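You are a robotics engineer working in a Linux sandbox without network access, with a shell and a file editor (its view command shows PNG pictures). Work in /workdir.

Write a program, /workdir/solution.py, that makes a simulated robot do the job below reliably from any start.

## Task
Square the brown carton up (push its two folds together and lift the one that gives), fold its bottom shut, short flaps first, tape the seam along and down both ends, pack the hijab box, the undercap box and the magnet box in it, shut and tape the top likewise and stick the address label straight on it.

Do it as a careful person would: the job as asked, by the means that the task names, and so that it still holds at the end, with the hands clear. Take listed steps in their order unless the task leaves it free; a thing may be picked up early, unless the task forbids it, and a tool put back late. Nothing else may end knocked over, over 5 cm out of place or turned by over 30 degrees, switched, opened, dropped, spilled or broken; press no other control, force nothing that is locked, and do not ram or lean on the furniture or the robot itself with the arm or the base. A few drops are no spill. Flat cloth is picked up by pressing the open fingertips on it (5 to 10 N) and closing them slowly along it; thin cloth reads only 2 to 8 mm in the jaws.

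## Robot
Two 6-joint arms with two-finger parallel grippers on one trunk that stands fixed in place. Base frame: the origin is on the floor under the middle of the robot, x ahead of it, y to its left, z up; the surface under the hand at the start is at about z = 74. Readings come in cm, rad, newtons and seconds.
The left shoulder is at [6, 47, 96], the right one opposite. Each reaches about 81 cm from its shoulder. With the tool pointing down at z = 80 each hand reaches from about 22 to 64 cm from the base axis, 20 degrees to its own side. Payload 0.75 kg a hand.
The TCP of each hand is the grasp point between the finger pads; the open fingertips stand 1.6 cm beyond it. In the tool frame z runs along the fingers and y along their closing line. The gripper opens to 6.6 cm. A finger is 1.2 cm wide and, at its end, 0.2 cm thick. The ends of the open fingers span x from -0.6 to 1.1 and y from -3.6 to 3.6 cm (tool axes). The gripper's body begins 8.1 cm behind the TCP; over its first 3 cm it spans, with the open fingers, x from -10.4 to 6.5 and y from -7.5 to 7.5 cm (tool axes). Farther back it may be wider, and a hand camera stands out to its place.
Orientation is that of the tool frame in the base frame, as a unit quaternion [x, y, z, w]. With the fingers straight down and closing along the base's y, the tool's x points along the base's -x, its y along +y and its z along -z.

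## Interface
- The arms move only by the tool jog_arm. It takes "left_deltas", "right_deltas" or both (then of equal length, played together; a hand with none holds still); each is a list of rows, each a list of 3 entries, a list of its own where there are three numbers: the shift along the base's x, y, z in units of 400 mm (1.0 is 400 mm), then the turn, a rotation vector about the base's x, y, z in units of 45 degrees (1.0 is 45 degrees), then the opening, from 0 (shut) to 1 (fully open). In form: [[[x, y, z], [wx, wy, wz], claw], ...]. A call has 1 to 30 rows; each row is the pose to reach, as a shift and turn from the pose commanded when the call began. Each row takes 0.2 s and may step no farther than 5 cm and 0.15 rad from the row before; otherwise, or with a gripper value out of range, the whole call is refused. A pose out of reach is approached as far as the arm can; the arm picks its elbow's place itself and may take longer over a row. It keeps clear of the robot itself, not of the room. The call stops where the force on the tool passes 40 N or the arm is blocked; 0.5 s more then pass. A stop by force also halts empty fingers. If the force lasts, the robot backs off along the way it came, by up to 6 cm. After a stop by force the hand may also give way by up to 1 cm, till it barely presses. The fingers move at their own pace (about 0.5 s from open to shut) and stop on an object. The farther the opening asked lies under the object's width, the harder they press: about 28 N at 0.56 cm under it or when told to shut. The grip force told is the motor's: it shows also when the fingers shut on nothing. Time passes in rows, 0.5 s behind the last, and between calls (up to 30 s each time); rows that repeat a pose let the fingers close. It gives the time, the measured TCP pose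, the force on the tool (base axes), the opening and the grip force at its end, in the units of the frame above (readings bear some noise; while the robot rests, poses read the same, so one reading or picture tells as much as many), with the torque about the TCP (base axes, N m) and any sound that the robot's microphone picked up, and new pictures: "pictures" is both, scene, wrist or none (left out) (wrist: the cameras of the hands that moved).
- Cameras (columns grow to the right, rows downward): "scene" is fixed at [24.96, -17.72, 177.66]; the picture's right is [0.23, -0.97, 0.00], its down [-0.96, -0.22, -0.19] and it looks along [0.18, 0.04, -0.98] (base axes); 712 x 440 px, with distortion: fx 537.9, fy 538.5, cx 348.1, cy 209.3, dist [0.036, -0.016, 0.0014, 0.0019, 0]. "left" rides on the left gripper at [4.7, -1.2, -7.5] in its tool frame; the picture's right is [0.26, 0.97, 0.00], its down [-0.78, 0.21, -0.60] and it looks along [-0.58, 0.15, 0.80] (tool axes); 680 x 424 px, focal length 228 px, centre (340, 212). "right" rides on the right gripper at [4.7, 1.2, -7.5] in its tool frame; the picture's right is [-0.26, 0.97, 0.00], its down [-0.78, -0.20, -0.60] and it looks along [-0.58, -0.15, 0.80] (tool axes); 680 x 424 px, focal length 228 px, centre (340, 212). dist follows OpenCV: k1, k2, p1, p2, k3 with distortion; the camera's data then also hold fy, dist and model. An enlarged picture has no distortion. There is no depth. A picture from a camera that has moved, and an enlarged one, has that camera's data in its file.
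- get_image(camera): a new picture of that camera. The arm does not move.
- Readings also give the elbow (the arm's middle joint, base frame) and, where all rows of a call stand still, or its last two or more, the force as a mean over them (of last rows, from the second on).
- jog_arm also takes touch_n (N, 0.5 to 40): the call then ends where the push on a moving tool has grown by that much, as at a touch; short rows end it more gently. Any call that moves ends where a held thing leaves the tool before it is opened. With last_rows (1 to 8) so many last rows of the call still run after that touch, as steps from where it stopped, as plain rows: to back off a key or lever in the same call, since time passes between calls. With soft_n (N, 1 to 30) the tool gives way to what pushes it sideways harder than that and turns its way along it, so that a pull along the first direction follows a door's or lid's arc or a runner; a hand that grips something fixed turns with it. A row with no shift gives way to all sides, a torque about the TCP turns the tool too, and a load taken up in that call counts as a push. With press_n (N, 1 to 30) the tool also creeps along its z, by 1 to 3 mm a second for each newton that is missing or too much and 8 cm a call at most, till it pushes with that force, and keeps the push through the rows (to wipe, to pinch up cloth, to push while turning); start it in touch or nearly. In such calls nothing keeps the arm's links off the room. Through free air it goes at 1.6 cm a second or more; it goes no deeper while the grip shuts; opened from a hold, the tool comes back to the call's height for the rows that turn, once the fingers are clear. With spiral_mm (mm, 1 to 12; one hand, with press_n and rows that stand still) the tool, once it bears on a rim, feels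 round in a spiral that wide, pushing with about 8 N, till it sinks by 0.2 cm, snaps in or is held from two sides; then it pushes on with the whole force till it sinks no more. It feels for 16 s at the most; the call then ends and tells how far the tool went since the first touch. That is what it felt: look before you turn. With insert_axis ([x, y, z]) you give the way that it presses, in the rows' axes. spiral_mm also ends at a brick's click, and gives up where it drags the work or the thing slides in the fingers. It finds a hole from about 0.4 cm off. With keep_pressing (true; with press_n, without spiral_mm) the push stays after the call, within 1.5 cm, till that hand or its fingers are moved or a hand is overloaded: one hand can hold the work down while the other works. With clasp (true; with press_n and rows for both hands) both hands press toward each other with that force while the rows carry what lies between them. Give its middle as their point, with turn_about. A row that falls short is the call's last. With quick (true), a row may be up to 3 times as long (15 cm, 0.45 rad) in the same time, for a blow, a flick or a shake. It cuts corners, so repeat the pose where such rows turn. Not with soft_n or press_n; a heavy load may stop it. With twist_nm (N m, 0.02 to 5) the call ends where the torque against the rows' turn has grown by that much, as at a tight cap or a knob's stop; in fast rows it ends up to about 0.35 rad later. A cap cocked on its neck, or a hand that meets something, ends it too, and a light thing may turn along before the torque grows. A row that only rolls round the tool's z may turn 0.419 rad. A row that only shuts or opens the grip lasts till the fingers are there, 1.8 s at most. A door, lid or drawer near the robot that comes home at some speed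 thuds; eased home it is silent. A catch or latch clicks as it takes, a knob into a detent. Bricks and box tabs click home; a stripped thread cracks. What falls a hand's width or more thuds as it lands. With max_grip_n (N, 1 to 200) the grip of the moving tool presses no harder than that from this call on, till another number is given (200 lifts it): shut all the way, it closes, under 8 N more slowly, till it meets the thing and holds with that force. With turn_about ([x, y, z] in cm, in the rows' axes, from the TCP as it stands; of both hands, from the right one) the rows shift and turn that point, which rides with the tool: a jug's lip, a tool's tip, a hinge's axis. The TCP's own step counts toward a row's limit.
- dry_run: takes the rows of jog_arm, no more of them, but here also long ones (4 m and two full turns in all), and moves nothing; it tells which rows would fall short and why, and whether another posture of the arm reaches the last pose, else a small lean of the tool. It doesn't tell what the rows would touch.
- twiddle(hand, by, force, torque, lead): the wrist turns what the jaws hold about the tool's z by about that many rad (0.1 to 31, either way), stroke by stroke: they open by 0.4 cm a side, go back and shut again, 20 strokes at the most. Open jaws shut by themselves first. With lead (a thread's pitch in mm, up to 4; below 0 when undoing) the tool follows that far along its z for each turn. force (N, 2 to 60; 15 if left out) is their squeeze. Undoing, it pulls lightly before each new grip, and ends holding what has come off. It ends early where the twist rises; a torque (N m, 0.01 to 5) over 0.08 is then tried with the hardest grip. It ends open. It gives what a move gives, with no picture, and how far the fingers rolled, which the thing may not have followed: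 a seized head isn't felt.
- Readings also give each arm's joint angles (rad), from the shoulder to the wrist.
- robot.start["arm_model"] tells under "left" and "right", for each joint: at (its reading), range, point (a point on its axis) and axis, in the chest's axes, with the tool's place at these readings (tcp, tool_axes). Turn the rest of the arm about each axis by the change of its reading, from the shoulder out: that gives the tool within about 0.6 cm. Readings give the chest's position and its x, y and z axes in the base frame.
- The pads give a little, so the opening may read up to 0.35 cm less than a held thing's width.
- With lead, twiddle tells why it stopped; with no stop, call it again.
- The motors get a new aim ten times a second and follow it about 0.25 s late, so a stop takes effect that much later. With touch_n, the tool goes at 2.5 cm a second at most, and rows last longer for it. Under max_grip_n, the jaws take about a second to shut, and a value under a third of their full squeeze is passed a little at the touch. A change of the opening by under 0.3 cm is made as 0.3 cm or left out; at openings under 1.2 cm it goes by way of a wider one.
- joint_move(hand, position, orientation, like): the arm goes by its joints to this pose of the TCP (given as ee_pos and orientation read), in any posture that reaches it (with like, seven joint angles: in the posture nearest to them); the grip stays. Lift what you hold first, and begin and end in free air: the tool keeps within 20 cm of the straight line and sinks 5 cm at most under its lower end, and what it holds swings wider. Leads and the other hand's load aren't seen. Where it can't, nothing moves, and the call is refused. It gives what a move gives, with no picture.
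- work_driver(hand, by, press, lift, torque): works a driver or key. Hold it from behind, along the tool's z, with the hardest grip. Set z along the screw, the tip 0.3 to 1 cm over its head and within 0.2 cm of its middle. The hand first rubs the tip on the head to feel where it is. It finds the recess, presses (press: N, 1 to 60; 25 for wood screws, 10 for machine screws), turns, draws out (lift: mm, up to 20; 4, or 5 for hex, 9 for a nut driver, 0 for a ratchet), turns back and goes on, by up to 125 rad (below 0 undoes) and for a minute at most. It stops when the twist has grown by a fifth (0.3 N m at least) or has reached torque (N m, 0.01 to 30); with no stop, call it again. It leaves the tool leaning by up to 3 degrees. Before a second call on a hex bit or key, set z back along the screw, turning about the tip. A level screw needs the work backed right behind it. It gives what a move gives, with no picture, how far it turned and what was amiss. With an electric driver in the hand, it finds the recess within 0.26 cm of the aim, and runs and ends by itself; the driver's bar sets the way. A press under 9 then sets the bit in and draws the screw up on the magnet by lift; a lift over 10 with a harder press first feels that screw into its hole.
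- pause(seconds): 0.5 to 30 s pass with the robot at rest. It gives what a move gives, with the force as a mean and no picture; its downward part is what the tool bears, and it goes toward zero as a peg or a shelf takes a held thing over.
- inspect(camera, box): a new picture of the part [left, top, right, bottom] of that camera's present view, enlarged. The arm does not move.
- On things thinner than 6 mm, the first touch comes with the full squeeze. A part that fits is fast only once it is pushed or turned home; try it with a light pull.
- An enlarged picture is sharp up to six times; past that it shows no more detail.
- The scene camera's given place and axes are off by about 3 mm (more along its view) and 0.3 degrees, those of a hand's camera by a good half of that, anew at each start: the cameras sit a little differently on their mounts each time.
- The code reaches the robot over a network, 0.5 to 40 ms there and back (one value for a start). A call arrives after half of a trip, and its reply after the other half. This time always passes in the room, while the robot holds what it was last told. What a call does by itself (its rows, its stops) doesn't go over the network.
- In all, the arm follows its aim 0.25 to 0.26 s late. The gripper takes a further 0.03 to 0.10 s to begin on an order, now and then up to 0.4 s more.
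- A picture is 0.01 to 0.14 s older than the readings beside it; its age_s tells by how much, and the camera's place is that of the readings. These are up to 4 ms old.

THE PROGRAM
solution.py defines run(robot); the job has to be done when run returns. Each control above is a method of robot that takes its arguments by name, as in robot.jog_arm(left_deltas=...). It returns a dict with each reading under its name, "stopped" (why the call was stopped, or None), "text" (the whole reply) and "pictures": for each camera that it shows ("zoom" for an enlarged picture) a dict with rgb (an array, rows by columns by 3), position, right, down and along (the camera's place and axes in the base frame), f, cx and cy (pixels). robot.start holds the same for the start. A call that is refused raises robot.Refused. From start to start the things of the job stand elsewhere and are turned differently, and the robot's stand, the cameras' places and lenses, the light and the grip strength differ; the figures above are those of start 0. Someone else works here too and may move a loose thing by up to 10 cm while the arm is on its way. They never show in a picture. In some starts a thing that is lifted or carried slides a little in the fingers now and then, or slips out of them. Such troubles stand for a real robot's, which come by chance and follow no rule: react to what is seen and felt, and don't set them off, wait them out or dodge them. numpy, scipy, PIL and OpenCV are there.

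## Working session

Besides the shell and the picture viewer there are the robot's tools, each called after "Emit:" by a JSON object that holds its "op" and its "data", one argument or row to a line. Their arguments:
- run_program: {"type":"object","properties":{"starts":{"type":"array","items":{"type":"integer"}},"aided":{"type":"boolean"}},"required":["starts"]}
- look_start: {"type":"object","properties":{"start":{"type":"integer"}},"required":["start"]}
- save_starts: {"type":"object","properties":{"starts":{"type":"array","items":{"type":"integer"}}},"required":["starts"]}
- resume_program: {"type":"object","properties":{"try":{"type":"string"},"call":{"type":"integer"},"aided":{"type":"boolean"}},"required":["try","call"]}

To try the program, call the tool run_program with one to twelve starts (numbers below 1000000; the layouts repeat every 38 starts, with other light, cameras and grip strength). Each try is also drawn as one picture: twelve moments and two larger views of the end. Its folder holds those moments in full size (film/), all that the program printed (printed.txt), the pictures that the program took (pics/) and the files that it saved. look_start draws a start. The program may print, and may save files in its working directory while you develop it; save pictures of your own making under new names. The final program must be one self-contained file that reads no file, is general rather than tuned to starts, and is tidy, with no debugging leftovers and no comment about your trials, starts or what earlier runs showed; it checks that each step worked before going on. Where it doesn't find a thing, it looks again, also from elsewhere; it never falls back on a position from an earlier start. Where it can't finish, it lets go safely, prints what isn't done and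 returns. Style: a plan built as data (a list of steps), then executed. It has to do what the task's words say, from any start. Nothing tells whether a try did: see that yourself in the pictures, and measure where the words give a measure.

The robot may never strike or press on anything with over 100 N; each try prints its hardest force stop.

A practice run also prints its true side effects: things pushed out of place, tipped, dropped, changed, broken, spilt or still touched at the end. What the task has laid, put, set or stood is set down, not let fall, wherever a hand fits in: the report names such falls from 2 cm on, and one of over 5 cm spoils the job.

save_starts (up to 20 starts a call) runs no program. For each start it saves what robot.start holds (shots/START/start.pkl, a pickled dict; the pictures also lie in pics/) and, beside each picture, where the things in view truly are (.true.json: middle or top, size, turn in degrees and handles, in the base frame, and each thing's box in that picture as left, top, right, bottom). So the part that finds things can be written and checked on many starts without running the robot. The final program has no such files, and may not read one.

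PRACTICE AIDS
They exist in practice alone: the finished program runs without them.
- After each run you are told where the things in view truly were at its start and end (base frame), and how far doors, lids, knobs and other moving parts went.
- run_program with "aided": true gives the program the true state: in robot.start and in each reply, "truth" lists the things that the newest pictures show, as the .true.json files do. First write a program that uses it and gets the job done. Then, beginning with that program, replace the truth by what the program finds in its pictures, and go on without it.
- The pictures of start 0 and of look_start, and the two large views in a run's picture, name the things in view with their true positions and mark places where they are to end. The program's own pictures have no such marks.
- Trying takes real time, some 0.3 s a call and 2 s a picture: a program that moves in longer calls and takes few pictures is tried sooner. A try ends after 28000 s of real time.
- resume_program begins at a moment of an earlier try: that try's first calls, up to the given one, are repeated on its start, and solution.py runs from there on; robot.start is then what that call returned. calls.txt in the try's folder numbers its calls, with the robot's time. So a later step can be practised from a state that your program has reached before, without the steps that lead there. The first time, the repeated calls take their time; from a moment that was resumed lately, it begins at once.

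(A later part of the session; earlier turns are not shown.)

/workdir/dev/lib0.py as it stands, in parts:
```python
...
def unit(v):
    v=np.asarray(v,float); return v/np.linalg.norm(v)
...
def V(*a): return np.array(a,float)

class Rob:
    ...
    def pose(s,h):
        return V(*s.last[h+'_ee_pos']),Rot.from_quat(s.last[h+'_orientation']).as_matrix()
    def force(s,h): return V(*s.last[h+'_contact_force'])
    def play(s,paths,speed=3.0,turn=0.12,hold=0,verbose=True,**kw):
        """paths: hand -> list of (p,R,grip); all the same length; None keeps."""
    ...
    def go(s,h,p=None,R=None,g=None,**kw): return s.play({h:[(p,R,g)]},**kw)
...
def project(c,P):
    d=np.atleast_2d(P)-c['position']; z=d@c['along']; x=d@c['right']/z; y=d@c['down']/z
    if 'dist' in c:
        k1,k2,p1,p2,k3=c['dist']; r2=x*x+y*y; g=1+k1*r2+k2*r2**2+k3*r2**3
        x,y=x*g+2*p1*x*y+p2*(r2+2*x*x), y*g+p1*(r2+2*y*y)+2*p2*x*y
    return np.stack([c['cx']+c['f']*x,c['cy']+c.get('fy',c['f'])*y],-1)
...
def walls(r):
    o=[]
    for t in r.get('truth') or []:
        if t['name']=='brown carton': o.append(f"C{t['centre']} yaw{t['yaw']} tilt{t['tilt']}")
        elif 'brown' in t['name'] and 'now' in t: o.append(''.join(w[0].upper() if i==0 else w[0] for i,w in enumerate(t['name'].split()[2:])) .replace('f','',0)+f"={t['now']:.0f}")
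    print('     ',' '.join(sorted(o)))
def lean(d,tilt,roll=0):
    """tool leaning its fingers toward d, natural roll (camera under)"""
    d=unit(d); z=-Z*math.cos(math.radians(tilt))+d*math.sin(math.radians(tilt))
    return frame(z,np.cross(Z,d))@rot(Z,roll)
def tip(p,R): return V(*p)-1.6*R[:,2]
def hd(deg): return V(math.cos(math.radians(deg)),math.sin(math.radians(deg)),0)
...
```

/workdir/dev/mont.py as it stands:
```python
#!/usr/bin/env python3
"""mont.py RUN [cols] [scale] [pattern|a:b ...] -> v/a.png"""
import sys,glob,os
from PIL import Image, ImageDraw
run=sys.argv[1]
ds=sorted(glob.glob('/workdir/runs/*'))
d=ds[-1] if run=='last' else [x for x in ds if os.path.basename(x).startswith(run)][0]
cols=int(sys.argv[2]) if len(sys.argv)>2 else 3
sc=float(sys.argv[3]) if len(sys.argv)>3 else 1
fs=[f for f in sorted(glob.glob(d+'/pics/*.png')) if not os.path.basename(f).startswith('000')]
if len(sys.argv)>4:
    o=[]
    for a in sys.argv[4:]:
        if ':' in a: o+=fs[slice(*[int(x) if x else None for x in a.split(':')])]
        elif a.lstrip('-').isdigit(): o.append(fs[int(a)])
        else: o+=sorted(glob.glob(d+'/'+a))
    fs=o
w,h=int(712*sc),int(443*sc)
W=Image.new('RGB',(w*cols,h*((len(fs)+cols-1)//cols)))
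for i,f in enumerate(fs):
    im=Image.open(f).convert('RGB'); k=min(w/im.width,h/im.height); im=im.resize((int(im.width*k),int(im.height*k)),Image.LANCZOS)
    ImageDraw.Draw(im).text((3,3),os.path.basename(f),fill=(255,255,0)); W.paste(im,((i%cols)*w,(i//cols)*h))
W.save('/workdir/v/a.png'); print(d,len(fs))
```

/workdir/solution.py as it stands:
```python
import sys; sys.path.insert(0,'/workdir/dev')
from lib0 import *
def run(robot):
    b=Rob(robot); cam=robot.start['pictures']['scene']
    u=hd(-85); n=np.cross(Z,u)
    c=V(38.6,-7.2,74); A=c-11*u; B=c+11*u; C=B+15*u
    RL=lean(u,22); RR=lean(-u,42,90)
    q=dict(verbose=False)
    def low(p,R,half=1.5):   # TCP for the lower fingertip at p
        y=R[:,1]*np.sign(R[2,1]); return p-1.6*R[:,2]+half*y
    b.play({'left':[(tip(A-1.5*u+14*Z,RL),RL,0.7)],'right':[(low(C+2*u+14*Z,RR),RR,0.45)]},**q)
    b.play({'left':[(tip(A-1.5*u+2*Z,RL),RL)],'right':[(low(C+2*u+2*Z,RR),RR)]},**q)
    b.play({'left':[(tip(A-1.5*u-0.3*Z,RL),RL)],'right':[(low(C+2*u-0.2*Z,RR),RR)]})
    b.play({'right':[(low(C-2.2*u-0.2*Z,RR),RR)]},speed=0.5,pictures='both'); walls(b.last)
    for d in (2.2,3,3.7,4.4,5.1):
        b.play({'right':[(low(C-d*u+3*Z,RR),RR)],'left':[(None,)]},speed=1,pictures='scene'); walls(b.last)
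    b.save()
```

Emit:
{"op": "run_program", "data": {
  "starts": [22],
  "aided": true
}}

```text
start 22: the program ran to its end; ended at 12 s after 9 calls; force stops 0; side effects: swap carton right is still touched; swap carton back is still touched; swap carton left is still touched; picture: runs/012_start22/film.png
truly, at the start (base frame, cm): brown carton middle [38.6, -7.2, 74.2], turned -85.0 degrees; hijab box middle [48.9, 30.0, 75.9], turned -92.0 degrees; brown carton inside top [34.2, -7.5, 81.8], turned -85.0 degrees; undercap box middle [47.6, 11.6, 75.7], turned 17.0 degrees; magnet box middle [34.1, 22.8, 75.3], turned -104.0 degrees; address label middle [60.0, 24.3, 81.5], turned -60.0 degrees; rung bracket middle [38.3, 40.5, 76.1], turned -90.0 degrees; brown carton left bottom flap middle [29.9, -4.4, 74.8], turned to 0.0 degrees (shut 90.0, open 0.0); brown carton front bottom flap middle [29.8, -7.9, 74.2], turned to 0.0 degrees (shut 90.0, open 0.0); rung bracket middle [44.1, 40.5, 76.1], turned -86.0 degrees; brown carton left wall middle [38.4, -3.7, 74.8], turned to 2.0 degrees (shut 90.0, open 0.0); rung bracket middle [32.5, 40.5, 76.1], turned -94.0 degrees; rung bracket middle [49.9, 40.5, 76.1], turned -94.0 degrees; brown carton back bottom flap middle [31.0, -22.8, 75.1], turned to 0.0 degrees (shut 90.0, open 0.0); brown carton back wall middle [39.9, -22.1, 75.1], turned to 178.0 degrees (shut 90.0, open 0.0); rung middle [46.5, 45.7, 75.9], turned 0.0 degrees
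truly, at the end (base frame, cm): brown carton middle [38.5, -5.6, 75.6], turned -85.0 degrees; hijab box middle [48.9, 30.0, 75.9], turned -92.0 degrees; brown carton inside top [33.9, -5.0, 83.2], turned -85.0 degrees; undercap box middle [47.6, 11.6, 75.7], turned 17.0 degrees; magnet box middle [34.1, 22.8, 75.3], turned -104.0 degrees; address label middle [60.0, 24.3, 81.5], turned -60.0 degrees; brown carton right wall middle [40.1, -23.8, 78.2], turned to 2.0 degrees (shut 90.0, open 0.0); brown carton left wall middle [38.1, -2.0, 75.8], turned to 2.0 degrees (shut 90.0, open 0.0); brown carton back wall middle [39.8, -20.3, 78.4], turned to 178.0 degrees (shut 90.0, open 0.0); brown carton right top flap middle [48.6, -23.1, 78.2], turned to -0.0 degrees (shut 90.0, open 0.0); brown carton right bottom flap middle [31.7, -24.6, 78.2], turned to -0.0 degrees (shut 90.0, open 0.0); brown carton left top flap middle [46.6, -1.3, 75.8], turned to 0.0 degrees (shut 90.0, open 0.0); brown carton back top flap middle [48.7, -19.5, 78.4], turned to 0.0 degrees (shut 90.0, open 0.0); brown carton left bottom flap middle [29.7, -2.8, 75.8], turned to 0.0 degrees (shut 90.0, open 0.0); brown carton back bottom flap middle [31.0, -21.1, 78.4], turned to 0.0 degrees (shut 90.0, open 0.0); brown carton front top flap middle [47.3, -4.8, 75.6], turned to 0.0 degrees (shut 90.0, open 0.0)
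truly, parts that move: brown carton left bottom flap turns from 90 (shut) to 0 (open) degrees: 0 at the start, 0 to 0 on the way, 0 at the end; brown carton front bottom flap turns from 90 (shut) to 0 (open) degrees: 0 at the start, 0 to 0 on the way, 0 at the end; brown carton left wall turns from 90 (shut) to 0 (open) degrees: 2 at the start, 2 to 2 on the way, 2 at the end; brown carton back bottom flap turns from 90 (shut) to 0 (open) degrees: 0 at the start, 0 to 0 on the way, 0 at the end; brown carton back wall turns from 90 (shut) to 0 (open) degrees: 178 at the start, 178 to 178 on the way, 178 at the end; brown carton left top flap turns from 90 (shut) to 0 (open) degrees: 0 at the start, 0 to 0 on the way, 0 at the end; brown carton back top flap turns from 90 (shut) to 0 (open) degrees: 0 at the start, 0 to 0 on the way, 0 at the end; brown carton front top flap turns from 90 (shut) to 0 (open) degrees: 0 at the start, 0 to 0 on the way, 0 at the end
t=5.2 (0.2s) l p=[37.6   6.07 75.53] e=[0.14 0.22 0.35] eR=[-0.5  0.7 -0.2] F=[0.3 1.1 6.4] op=4.61  
t=5.2 (0.2s) r p=[ 40.65 -34.93  76.48] e=[-0.39  0.12  0.49] eR=[ 0.9  0.6 -0.6] F=[-7.  -0.6  5.7] op=3.0  
t=7.5 (1.9s) r p=[ 40.72 -31.58  76.18] e=[ 0.05 -0.71  0.19] eR=[ 0.6  0.2 -1.4] F=[ 6.8 -4.5 -2.1] op=3.04  
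      Bbf=0 Btf=0 Bw=178 C[38.5, -5.7, 74.2] yaw-85.0 tilt0 Ftf=0 Lbf=0 Ltf=0 Lw=2 Rbf=-0 Rtf=-0 Rw=2
t=8.9 (1.2s) r p=[ 40.66 -31.37  78.85] e=[-0.01 -0.5  -0.34] eR=[ 0.6  0.7 -1.7] F=[  9.2  -1.  -10.1] op=3.02  
t=8.9 (1.2s) l p=[37.61  6.08 75.52] e=[0.15 0.23 0.34] eR=[-0.6  0.5 -0.4] F=[-0.1  1.8  7.7] op=4.56  
      Bbf=0 Btf=0 Bw=178 C[38.4, -5.7, 75.0] yaw-85.0 tilt4 Ftf=0 Lbf=0 Ltf=0 Lw=2 Rbf=-0 Rtf=-0 Rw=2
t=9.6 (0.9s) r p=[ 40.54 -30.82  78.9 ] e=[-0.06 -0.75 -0.29] eR=[ 0.6  0.8 -1.3] F=[10.7 -2.3 -9.1] op=3.04  
t=9.6 (0.9s) l p=[37.61  6.08 75.52] e=[0.15 0.23 0.34] eR=[-0.6  0.5 -0.4] F=[1.8 1.2 7.1] op=4.56  
      Bbf=0 Btf=0 Bw=178 C[38.4, -5.6, 75.2] yaw-85.0 tilt5 Ftf=0 Lbf=0 Ltf=0 Lw=2 Rbf=-0 Rtf=-0 Rw=2
t=10.4 (0.8s) r p=[ 40.37 -30.    78.92] e=[-0.17 -0.63 -0.27] eR=[ 0.6  0.9 -1.1] F=[ 9.6 -4.4 -7.6] op=3.02  
t=10.4 (0.8s) l p=[37.61  6.08 75.52] e=[0.15 0.23 0.34] eR=[-0.6  0.5 -0.4] F=[0.6 1.  7.4] op=4.56  
      Bbf=0 Btf=0 Bw=178 C[38.4, -5.6, 75.3] yaw-85.0 tilt6 Ftf=0 Lbf=0 Ltf=0 Lw=2 Rbf=-0 Rtf=-0 Rw=2
t=11.1 (0.8s) r p=[ 40.27 -29.23  78.97] e=[-0.21 -0.56 -0.22] eR=[ 0.6  0.9 -1. ] F=[ 7.8 -2.7 -7.4] op=3.02  
t=11.1 (0.8s) l p=[37.61  6.08 75.52] e=[0.15 0.23 0.34] eR=[-0.6  0.5 -0.4] F=[-0.1  1.3  6.7] op=4.58  
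      Bbf=0 Btf=0 Bw=178 C[38.4, -5.6, 75.5] yaw-85.0 tilt7 Ftf=0 Lbf=0 Ltf=0 Lw=2 Rbf=-0 Rtf=-0 Rw=2
t=12.4 (1.1s) r p=[ 40.39 -29.02  79.02] e=[-0.03 -1.04 -0.17] eR=[ 0.8  0.7 -1.3] F=[ 3.  -7.  -3.4] op=2.88  
t=12.4 (1.1s) l p=[37.61  6.1  75.51] e=[0.15 0.25 0.33] eR=[-0.5  0.4 -0.6] F=[0.1 1.5 6.2] op=4.56  
      Bbf=0 Btf=0 Bw=178 C[38.5, -5.6, 75.6] yaw-85.0 tilt7 Ftf=0 Lbf=0 Ltf=0 Lw=2 Rbf=-0 Rtf=-0 Rw=2
```

```bash
cd /workdir; python3 - <<'EOF'
s=open('solution.py').read()
s=s.replace('half=1.5','half=0').replace('RR,0.45','RR,0.0').replace("C-2.2*u-0.2*Z","C-2.8*u-0.2*Z").replace("(2.2,3,3.7,4.4,5.1)","(2.8,3.5,4.2,4.9,5.6)").replace(",'left':[(None,)]","").replace("lean(-u,42,90)","lean(-u,38,90)")
open('solution.py','w').write(s)
EOF
```

```text
(no output)
```

Emit:
{"op": "run_program", "data": {
  "starts": [22],
  "aided": true
}}

```text
start 22: the program ran to its end; ended at 12 s after 9 calls; force stops 0; side effects: swap carton right is still touched; swap carton left is still touched; picture: runs/013_start22/film.png
truly, at the start (base frame, cm): brown carton middle [38.6, -7.2, 74.2], turned -85.0 degrees; hijab box middle [48.9, 30.0, 75.9], turned -92.0 degrees; brown carton inside top [34.2, -7.5, 81.8], turned -85.0 degrees; undercap box middle [47.6, 11.6, 75.7], turned 17.0 degrees; magnet box middle [34.1, 22.8, 75.3], turned -104.0 degrees; address label middle [60.0, 24.3, 81.5], turned -60.0 degrees; rung bracket middle [38.3, 40.5, 76.1], turned -90.0 degrees; brown carton left bottom flap middle [29.9, -4.4, 74.8], turned to 0.0 degrees (shut 90.0, open 0.0); brown carton front bottom flap middle [29.8, -7.9, 74.2], turned to 0.0 degrees (shut 90.0, open 0.0); rung bracket middle [44.1, 40.5, 76.1], turned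 -86.0 degrees; brown carton left wall middle [38.4, -3.7, 74.8], turned to 2.0 degrees (shut 90.0, open 0.0); rung bracket middle [32.5, 40.5, 76.1], turned -94.0 degrees; rung bracket middle [49.9, 40.5, 76.1], turned -94.0 degrees; brown carton back bottom flap middle [31.0, -22.8, 75.1], turned to 0.0 degrees (shut 90.0, open 0.0); brown carton back wall middle [39.9, -22.1, 75.1], turned to 178.0 degrees (shut 90.0, open 0.0); rung middle [46.5, 45.7, 75.9], turned 0.0 degrees
truly, at the end (base frame, cm): brown carton middle [38.7, -5.4, 74.9], turned -84.0 degrees; hijab box middle [48.9, 30.0, 75.9], turned -92.0 degrees; brown carton inside top [34.2, -5.4, 82.6], turned -84.0 degrees; undercap box middle [47.6, 11.6, 75.7], turned 17.0 degrees; magnet box middle [34.1, 22.8, 75.3], turned -104.0 degrees; address label middle [60.0, 24.3, 81.5], turned -60.0 degrees; brown carton left wall middle [38.3, -1.9, 75.3], turned to 2.0 degrees (shut 90.0, open 0.0); brown carton right wall middle [40.7, -23.7, 76.5], turned to 2.0 degrees (shut 90.0, open 0.0); brown carton left top flap middle [46.7, -0.9, 75.3], turned to 0.0 degrees (shut 90.0, open 0.0); brown carton back wall middle [40.3, -20.2, 76.9], turned to 178.0 degrees (shut 90.0, open 0.0); brown carton right bottom flap middle [32.3, -24.7, 76.5], turned to -0.0 degrees (shut 90.0, open 0.0); brown carton left bottom flap middle [29.8, -2.8, 75.3], turned to 0.0 degrees (shut 90.0, open 0.0); brown carton front top flap middle [47.5, -4.4, 74.9], turned to 0.0 degrees (shut 90.0, open 0.0); brown carton back top flap middle [49.2, -19.2, 76.9], turned to 0.0 degrees (shut 90.0, open 0.0); brown carton back bottom flap middle [31.5, -21.2, 76.9], turned to 0.0 degrees (shut 90.0, open 0.0); brown carton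 front bottom flap middle [29.9, -6.4, 74.9], turned to 0.0 degrees (shut 90.0, open 0.0)
truly, parts that move: brown carton left bottom flap turns from 90 (shut) to 0 (open) degrees: 0 at the start, 0 to 0 on the way, 0 at the end; brown carton front bottom flap turns from 90 (shut) to 0 (open) degrees: 0 at the start, 0 to 0 on the way, 0 at the end; brown carton left wall turns from 90 (shut) to 0 (open) degrees: 2 at the start, 2 to 2 on the way, 2 at the end; brown carton back bottom flap turns from 90 (shut) to 0 (open) degrees: 0 at the start, 0 to 0 on the way, 0 at the end; brown carton back wall turns from 90 (shut) to 0 (open) degrees: 178 at the start, 178 to 178 on the way, 178 at the end; brown carton left top flap turns from 90 (shut) to 0 (open) degrees: 0 at the start, 0 to 0 on the way, 0 at the end; brown carton back top flap turns from 90 (shut) to 0 (open) degrees: 0 at the start, 0 to 0 on the way, 0 at the end; brown carton front top flap turns from 90 (shut) to 0 (open) degrees: 0 at the start, 0 to 0 on the way, 0 at the end
t=5.3 (0.3s) l p=[37.59  6.08 75.54] e=[0.13 0.23 0.36] eR=[-0.5  0.7 -0. ] F=[0.5 0.1 5. ] op=4.61  
t=5.3 (0.3s) r p=[ 40.67 -35.87  75.51] e=[-0.46  0.2   0.45] eR=[ 1.   0.6 -0.3] F=[-8.1 -0.4  6. ] op=0.0  
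t=7.8 (2.1s) r p=[ 41.   -32.7   75.27] e=[ 0.29 -1.41  0.21] eR=[ 0.6  0.1 -1.8] F=[ 6.4 -8.2  0.6] op=0.0  
      Bbf=0 Btf=0 Bw=178 C[38.5, -5.6, 74.2] yaw-84.0 tilt0 Fbf=0 Ftf=0 Lbf=0 Ltf=0 Lw=2 Rbf=-0 Rw=2
t=9.2 (1.3s) r p=[ 41.01 -32.59  77.94] e=[ 0.3  -1.3  -0.32] eR=[ 0.4  0.5 -2.2] F=[10.4 -3.7 -9.9] op=0.0  
      Bbf=0 Btf=0 Bw=178 C[38.5, -5.6, 75.0] yaw-84.0 tilt4 Fbf=0 Ftf=0 Lbf=0 Ltf=0 Lw=2 Rbf=-0 Rw=2
t=9.9 (0.9s) r p=[ 41.03 -32.55  77.97] e=[ 0.38 -1.95 -0.29] eR=[ 0.3  0.6 -2.4] F=[10.7 -9.  -7.6] op=0.0  
      Bbf=0 Btf=0 Bw=178 C[38.5, -5.6, 75.0] yaw-84.0 tilt4 Fbf=0 Ftf=0 Lbf=0 Ltf=0 Lw=2 Rbf=-0 Rw=2
t=10.7 (0.9s) r p=[ 41.21 -32.47  77.93] e=[ 0.62 -2.57 -0.33] eR=[-0.1  0.3 -3.1] F=[  9.8 -13.   -7.6] op=0.0  
      Bbf=0 Btf=0 Bw=178 C[38.5, -5.6, 74.9] yaw-84.0 tilt4 Fbf=0 Ftf=0 Lbf=0 Ltf=0 Lw=2 Rbf=-0 Rw=2
t=11.4 (1.1s) r p=[ 41.4  -32.41  77.9 ] e=[ 0.88 -3.21 -0.36] eR=[-0.2  0.2 -3.9] F=[  9.7 -15.8  -6.5] op=0.0  
      Bbf=0 Btf=0 Bw=178 C[38.6, -5.5, 74.9] yaw-84.0 tilt4 Fbf=0 Ftf=0 Lbf=0 Ltf=0 Lw=2 Rbf=-0 Rw=2
t=12.2 (1.0s) r p=[ 41.56 -32.27  77.89] e=[ 1.1  -3.77 -0.37] eR=[-0.4  0.  -4.5] F=[  6.  -18.5  -5.9] op=0.0  
      Bbf=0 Btf=0 Bw=178 C[38.7, -5.4, 74.9] yaw-84.0 tilt4 Fbf=0 Ftf=0 Lbf=0 Ltf=0 Lw=2 Rbf=-0 Rw=2
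```

```bash
cd /workdir; cat >> dev/lib0.py <<'EOF'
def T(r,name):
    for t in r.get('truth') or []:
        if t['name']==name: return t
def wall_angle(r):
    for t in r.get('truth') or []:
        if t['name'] in('brown carton left wall','brown carton right wall'): return t['now']
        if t['name']=='brown carton back wall': return 180-t['now']
EOF
cat > solution.py <<'EOF'
import sys; sys.path.insert(0,'/workdir/dev')
from lib0 import *
def run(robot):
    b=Rob(robot); cam=robot.start['pictures']['scene']; q=dict(verbose=False)
    c=V(38.6,-7.2,74); u=hd(-85)
    for name,(lt,lr,lg,lo),(rt,rr,rg,ro),lift in [
        ('Lramp Rnat19',(40,-90,0,0.2),(19,0,0.6,0.9),2.5),
        ('Lramp Rroll20',(40,-90,0,0.2),(20,90,0,0.4),2.5),
        ('Lnat25 Rnat25 high',(25,0,0.6,0.7),(25,0,0.6,0.7),8)]:
        A=c-11*u; C=c+26*u; RL=lean(u,lt,lr); RR=lean(-u,rt,rr)
        b.play({'left':[(tip(A-(lo+.3)*u+10*Z,RL),RL,lg)],'right':[(tip(C+2*u+10*Z,RR),RR,rg)]},**q)
        b.play({'left':[(tip(A-(lo+.3)*u-0.5*Z,RL),RL)],'right':[(tip(C+2*u-0.1*Z,RR),RR)]},speed=2,**q)
        b.go('right',tip(C+(ro-2.5)*u-0.1*Z,RR),speed=0.7,**q)
        print(name)
        for d in (2.5,3.5,4.5,5.5,6.5):
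            if not b.go('right',tip(C+(ro-d-lift**2/74)*u+lift*Z,RR),speed=1,pictures='scene',**q): print('stop'); break
            t=T(b.last,'brown carton'); a=wall_angle(b.last)
            print('  ',d,b.force('right'),(b.pose('right')[0]-b.cmd['right'][0]),t and (t['centre'],t['tilt']),a)
            if a>8: break
        b.play({'right':[(tip(C+ro*u+0.5*Z,RR),),(tip(C+3*u+0.5*Z,RR),),(tip(C+3*u+10*Z,RR),)],'left':[(None,),(None,),(tip(A-2*u+10*Z,RL),)]},pictures='scene',**q); walls(b.last)
        t=T(b.last,'brown carton'); c=V(*t['centre'][:2],74); u=hd(t['yaw'])
        if wall_angle(b.last)>5: break
EOF
```

```text
(no output)
```

Emit:
{"op": "run_program", "data": {
  "starts": [22],
  "aided": true
}}

```text
start 22: the program ran to its end; ended at 41 s after 27 calls; force stops 0; side effects: none; picture: runs/014_start22/film.png
truly, at the start (base frame, cm): brown carton middle [38.6, -7.2, 74.2], turned -85.0 degrees; hijab box middle [48.9, 30.0, 75.9], turned -92.0 degrees; brown carton inside top [34.2, -7.5, 81.8], turned -85.0 degrees; undercap box middle [47.6, 11.6, 75.7], turned 17.0 degrees; magnet box middle [34.1, 22.8, 75.3], turned -104.0 degrees; address label middle [60.0, 24.3, 81.5], turned -60.0 degrees; rung bracket middle [38.3, 40.5, 76.1], turned -90.0 degrees; brown carton left bottom flap middle [29.9, -4.4, 74.8], turned to 0.0 degrees (shut 90.0, open 0.0); brown carton front bottom flap middle [29.8, -7.9, 74.2], turned to 0.0 degrees (shut 90.0, open 0.0); rung bracket middle [44.1, 40.5, 76.1], turned -86.0 degrees; brown carton left wall middle [38.4, -3.7, 74.8], turned to 2.0 degrees (shut 90.0, open 0.0); rung bracket middle [32.5, 40.5, 76.1], turned -94.0 degrees; rung bracket middle [49.9, 40.5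, 76.1], turned -94.0 degrees; brown carton back bottom flap middle [31.0, -22.8, 75.1], turned to 0.0 degrees (shut 90.0, open 0.0); brown carton back wall middle [39.9, -22.1, 75.1], turned to 178.0 degrees (shut 90.0, open 0.0); rung middle [46.5, 45.7, 75.9], turned 0.0 degrees
truly, at the end (base frame, cm): brown carton middle [37.7, -3.6, 74.2], turned -84.0 degrees; hijab box middle [48.9, 30.0, 75.9], turned -92.0 degrees; brown carton inside top [33.3, -4.0, 81.9], turned -84.0 degrees; undercap box middle [47.6, 11.7, 75.7], turned 16.0 degrees; magnet box middle [34.1, 22.8, 75.3], turned -104.0 degrees; address label middle [60.0, 24.3, 81.5], turned -60.0 degrees; brown carton left wall middle [37.4, -0.1, 74.8], turned to 2.0 degrees (shut 90.0, open 0.0); brown carton left top flap middle [45.8, 0.8, 74.8], turned to -0.0 degrees (shut 90.0, open 0.0); brown carton right wall middle [39.5, -22.0, 74.4], turned to 2.0 degrees (shut 90.0, open 0.0); brown carton left bottom flap middle [28.9, -0.9, 74.8], turned to 0.0 degrees (shut 90.0, open 0.0); brown carton right bottom flap middle [31.1, -22.8, 74.4], turned to -0.1 degrees (shut 90.0, open 0.0); brown carton back wall middle [39.2, -18.5, 75.1], turned to 178.0 degrees (shut 90.0, open 0.0); brown carton front top flap middle [46.6, -2.7, 74.2], turned to 0.2 degrees (shut 90.0, open 0.0); brown carton right top flap middle [48.0, -21.2, 74.4], turned to -0.0 degrees (shut 90.0, open 0.0); brown carton front bottom flap middle [28.9, -4.4, 74.2], turned to 0.2 degrees (shut 90.0, open 0.0); brown carton back bottom flap middle [30.3, -19.3, 75.1], turned to 0.3 degrees (shut 90.0, open 0.0)
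truly, parts that move: brown carton left bottom flap turns from 90 (shut) to 0 (open) degrees: 0 at the start, 0 to 0 on the way, 0 at the end; brown carton front bottom flap turns from 90 (shut) to 0 (open) degrees: 0 at the start, 0 to 0.2 on the way, 0.2 at the end; brown carton left wall turns from 90 (shut) to 0 (open) degrees: 2 at the start, 2 to 8.9 on the way, 2 at the end; brown carton back bottom flap turns from 90 (shut) to 0 (open) degrees: 0 at the start, 0 to 0.3 on the way, 0.3 at the end; brown carton back wall turns from 90 (shut) to 0 (open) degrees: 178 at the start, 171.1 to 178 on the way, 178 at the end; brown carton left top flap turns from 90 (shut) to 0 (open) degrees: 0 at the start, 0 to 0.1 on the way, -0 at the end; brown carton front top flap turns from 90 (shut) to 0 (open) degrees: 0 at the start, 0 to 0.3 on the way, 0.2 at the end; brown carton back top flap turns from 90 (shut) to 0 (open) degrees: 0 at the start, 0 to 0.3 on the way, 0.3 at the end
Lramp Rnat19
   2.5 [ 2.6 -1.3 -8.8] [-0.5  -0.78 -0.34] ([38.3, -6.1, 74.6], 2) 2.0
   3.5 [-1.1 -6.8 -5.1] [-0.47 -1.42 -0.32] ([38.1, -5.8, 74.6], 2) 2.0
   4.5 [ -1.5 -10.1  -4.3] [-0.18 -2.   -0.2 ] ([37.9, -5.5, 74.6], 2) 2.0
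   5.5 [ -3.6 -11.8  -1.8] [ 0.09 -2.61 -0.12] ([37.8, -5.1, 74.6], 2) 2.7
   6.5 [ -6.9 -16.3   3.1] [ 0.47 -3.12  0.03] ([38.1, -4.8, 74.2], 0) 8.9
      Bbf=0 Btf=0 Bw=178 C[38.4, -6.2, 74.2] yaw-85.0 tilt0 Fbf=0 Ftf=0 Lbf=0 Ltf=0 Lw=2
Lramp Rroll20
   2.5 [ 4.4 -3.8 -9.9] [-0.33 -1.01 -0.44] ([38.2, -5.0, 74.7], 2) 2.0
   3.5 [ 0.1 -9.2 -7.4] [-0.26 -1.94 -0.46] ([38.2, -5.0, 74.7], 2) 2.0
   4.5 [ -1.3 -15.   -4.1] [ 0.18 -2.79 -0.35] ([38.4, -4.9, 74.8], 2) 2.0
   5.5 [ -2.7 -20.   -1.8] [ 0.59 -3.6  -0.22] ([38.5, -4.7, 74.8], 3) 2.0
   6.5 [ -4.  -20.6   1.2] [ 0.97 -4.08 -0.03] ([39.0, -4.2, 74.9], 3) 2.0
      Bbf=0 Btf=0 Bw=178 C[37.9, -4.7, 74.2] yaw-86.0 tilt0 Fbf=0 Ftf=0 Lbf=0 Ltf=0 Lw=2
Lnat25 Rnat25 high
   2.5 [-0.9 -0.8 -9.3] [-0.43 -0.64 -0.61] ([37.7, -3.6, 74.3], 1) 2.0
   3.5 [-1.8 -1.  -3.9] [-0.68 -0.23 -0.29] ([37.7, -3.6, 74.2], 0) 2.0
   4.5 [-4.3 -1.7 -1.6] [-0.64 -0.22 -0.14] ([37.7, -3.6, 74.2], 0) 2.0
   5.5 [-7.4 -3.   1.6] [-0.49 -0.21  0.15] ([37.7, -3.6, 74.2], 0) 2.0
   6.5 [-8.4 -3.6  2.5] [-0.41 -0.16  0.45] ([37.7, -3.6, 74.2], 0) 2.0
      Bbf=0 Btf=0 Bw=178 C[37.7, -3.6, 74.2] yaw-84.0 tilt0 Fbf=0 Ftf=0 Lbf=0 Ltf=-0 Lw=2
```

```bash
cd /workdir; cat >> dev/lib0.py <<'EOF'
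CAM={'left':(V(4.7,-1.2,-7.5),V(.26,.97,0),V(-.78,.21,-.6),V(-.58,.15,.8)),'right':(V(4.7,1.2,-7.5),V(-.26,.97,0),V(-.78,-.2,-.6),V(-.58,-.15,.8))}
def wcam(b,h):
    p,R=b.pose(h); c=CAM[h]
    return dict(position=p+R@c[0],right=R@unit(c[1]),down=R@unit(c[2]),along=R@unit(c[3]),f=228.,cx=340.,cy=212.)
def zoom_wrist(b,h,pt,half):
    u,v=project(wcam(b,h),V(*pt))[0]
    return b.r.inspect(camera=h,box=[int(max(0,u-half*1.6)),int(max(0,v-half)),int(min(680,u+half*1.6)),int(min(424,v+half))])
EOF
cat > solution.py <<'EOF'
import sys; sys.path.insert(0,'/workdir/dev')
from lib0 import *
def run(robot):
    b=Rob(robot); cam=robot.start['pictures']['scene']; q=dict(verbose=False)
    c=V(38.6,-7.2,74); u=hd(-85); n=np.cross(Z,u); A=c-11*u; C=c+26*u
    RL=lean(hd(-60),45); RR=lean(hd(60),45)
    b.play({'left':[(tip(A-8*n-0*u+10*Z,RL),RL,1)],'right':[(tip(C-8*n+0*u+10*Z,RR),RR,1)]},**q)
    b.play({'left':[(tip(A-7*n+2.2*Z,RL),RL,1)],'right':[(tip(C-7*n+2.2*Z,RR),RR,1)]},**q)
    zoom_wrist(b,'left',A-5*n+.4*Z,50); zoom_wrist(b,'right',C-5*n+.8*Z,50)
    zoom_wrist(b,'left',A-5*n+.4*Z,120); zoom_wrist(b,'right',C-5*n+.8*Z,120)
EOF
```

```text
(no output)
```

Emit:
{"op": "run_program", "data": {
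  "starts": [22],
  "aided": true
}}

```text
start 22: the program ran to its end; ended at 4 s after 6 calls; force stops 0; side effects: none; picture: runs/015_start22/film.png
truly, at the start (base frame, cm): brown carton middle [38.6, -7.2, 74.2], turned -85.0 degrees; hijab box middle [48.9, 30.0, 75.9], turned -92.0 degrees; brown carton inside top [34.2, -7.5, 81.8], turned -85.0 degrees; undercap box middle [47.6, 11.6, 75.7], turned 17.0 degrees; magnet box middle [34.1, 22.8, 75.3], turned -104.0 degrees; address label middle [60.0, 24.3, 81.5], turned -60.0 degrees; rung bracket middle [38.3, 40.5, 76.1], turned -90.0 degrees; brown carton left bottom flap middle [29.9, -4.4, 74.8], turned to 0.0 degrees (shut 90.0, open 0.0); brown carton front bottom flap middle [29.8, -7.9, 74.2], turned to 0.0 degrees (shut 90.0, open 0.0); rung bracket middle [44.1, 40.5, 76.1], turned -86.0 degrees; brown carton left wall middle [38.4, -3.7, 74.8], turned to 2.0 degrees (shut 90.0, open 0.0); rung bracket middle [32.5, 40.5, 76.1], turned -94.0 degrees; rung bracket middle [49.9, 40.5, 76.1], turned -94.0 degrees; brown carton back bottom flap middle [31.0, -22.8, 75.1], turned to 0.0 degrees (shut 90.0, open 0.0); brown carton back wall middle [39.9, -22.1, 75.1], turned to 178.0 degrees (shut 90.0, open 0.0); rung middle [46.5, 45.7, 75.9], turned 0.0 degrees
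truly, at the end (base frame, cm): brown carton middle [38.6, -7.2, 74.2], turned -85.0 degrees; hijab box middle [48.9, 30.0, 75.9], turned -92.0 degrees; brown carton inside top [34.2, -7.5, 81.8], turned -85.0 degrees; undercap box middle [47.6, 11.6, 75.7], turned 17.0 degrees; magnet box middle [34.1, 22.8, 75.3], turned -104.0 degrees; address label middle [60.0, 24.3, 81.5], turned -60.0 degrees; brown carton right bottom flap middle [31.7, -26.3, 74.4], turned to -0.0 degrees (shut 90.0, open 0.0); brown carton right wall middle [40.1, -25.6, 74.4], turned to 2.0 degrees (shut 90.0, open 0.0); brown carton back bottom flap middle [31.0, -22.8, 75.1], turned to 0.0 degrees (shut 90.0, open 0.0); brown carton left bottom flap middle [29.9, -4.4, 74.8], turned to 0.0 degrees (shut 90.0, open 0.0); brown carton back wall middle [39.9, -22.1, 75.1], turned to 178.0 degrees (shut 90.0, open 0.0); brown carton left wall middle [38.4, -3.7, 74.8], turned to 2.0 degrees (shut 90.0, open 0.0); brown carton front bottom flap middle [29.8, -7.9, 74.2], turned to 0.0 degrees (shut 90.0, open 0.0); brown carton right top flap middle [48.6, -24.9, 74.4], turned to -0.0 degrees (shut 90.0, open 0.0); brown carton left top flap middle [46.8, -3.0, 74.8], turned to 0.0 degrees (shut 90.0, open 0.0); brown carton back top flap middle [48.7, -21.4, 75.1], turned to 0.0 degrees (shut 90.0, open 0.0)
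truly, parts that move: brown carton left bottom flap turns from 90 (shut) to 0 (open) degrees: 0 at the start, 0 to 0 on the way, 0 at the end; brown carton front bottom flap turns from 90 (shut) to 0 (open) degrees: 0 at the start, 0 to 0 on the way, 0 at the end; brown carton left wall turns from 90 (shut) to 0 (open) degrees: 2 at the start, 2 to 2 on the way, 2 at the end; brown carton back bottom flap turns from 90 (shut) to 0 (open) degrees: 0 at the start, 0 to 0 on the way, 0 at the end; brown carton back wall turns from 90 (shut) to 0 (open) degrees: 178 at the start, 178 to 178 on the way, 178 at the end; brown carton left top flap turns from 90 (shut) to 0 (open) degrees: 0 at the start, 0 to 0 on the way, 0 at the end; brown carton back top flap turns from 90 (shut) to 0 (open) degrees: 0 at the start, 0 to 0 on the way, 0 at the end; brown carton front top flap turns from 90 (shut) to 0 (open) degrees: 0 at the start, 0 to 0 on the way, 0 at the end
```

```bash
cd /workdir; dev/mont.py last 2 1
```

```text
/workdir/runs/015_start22 4
```

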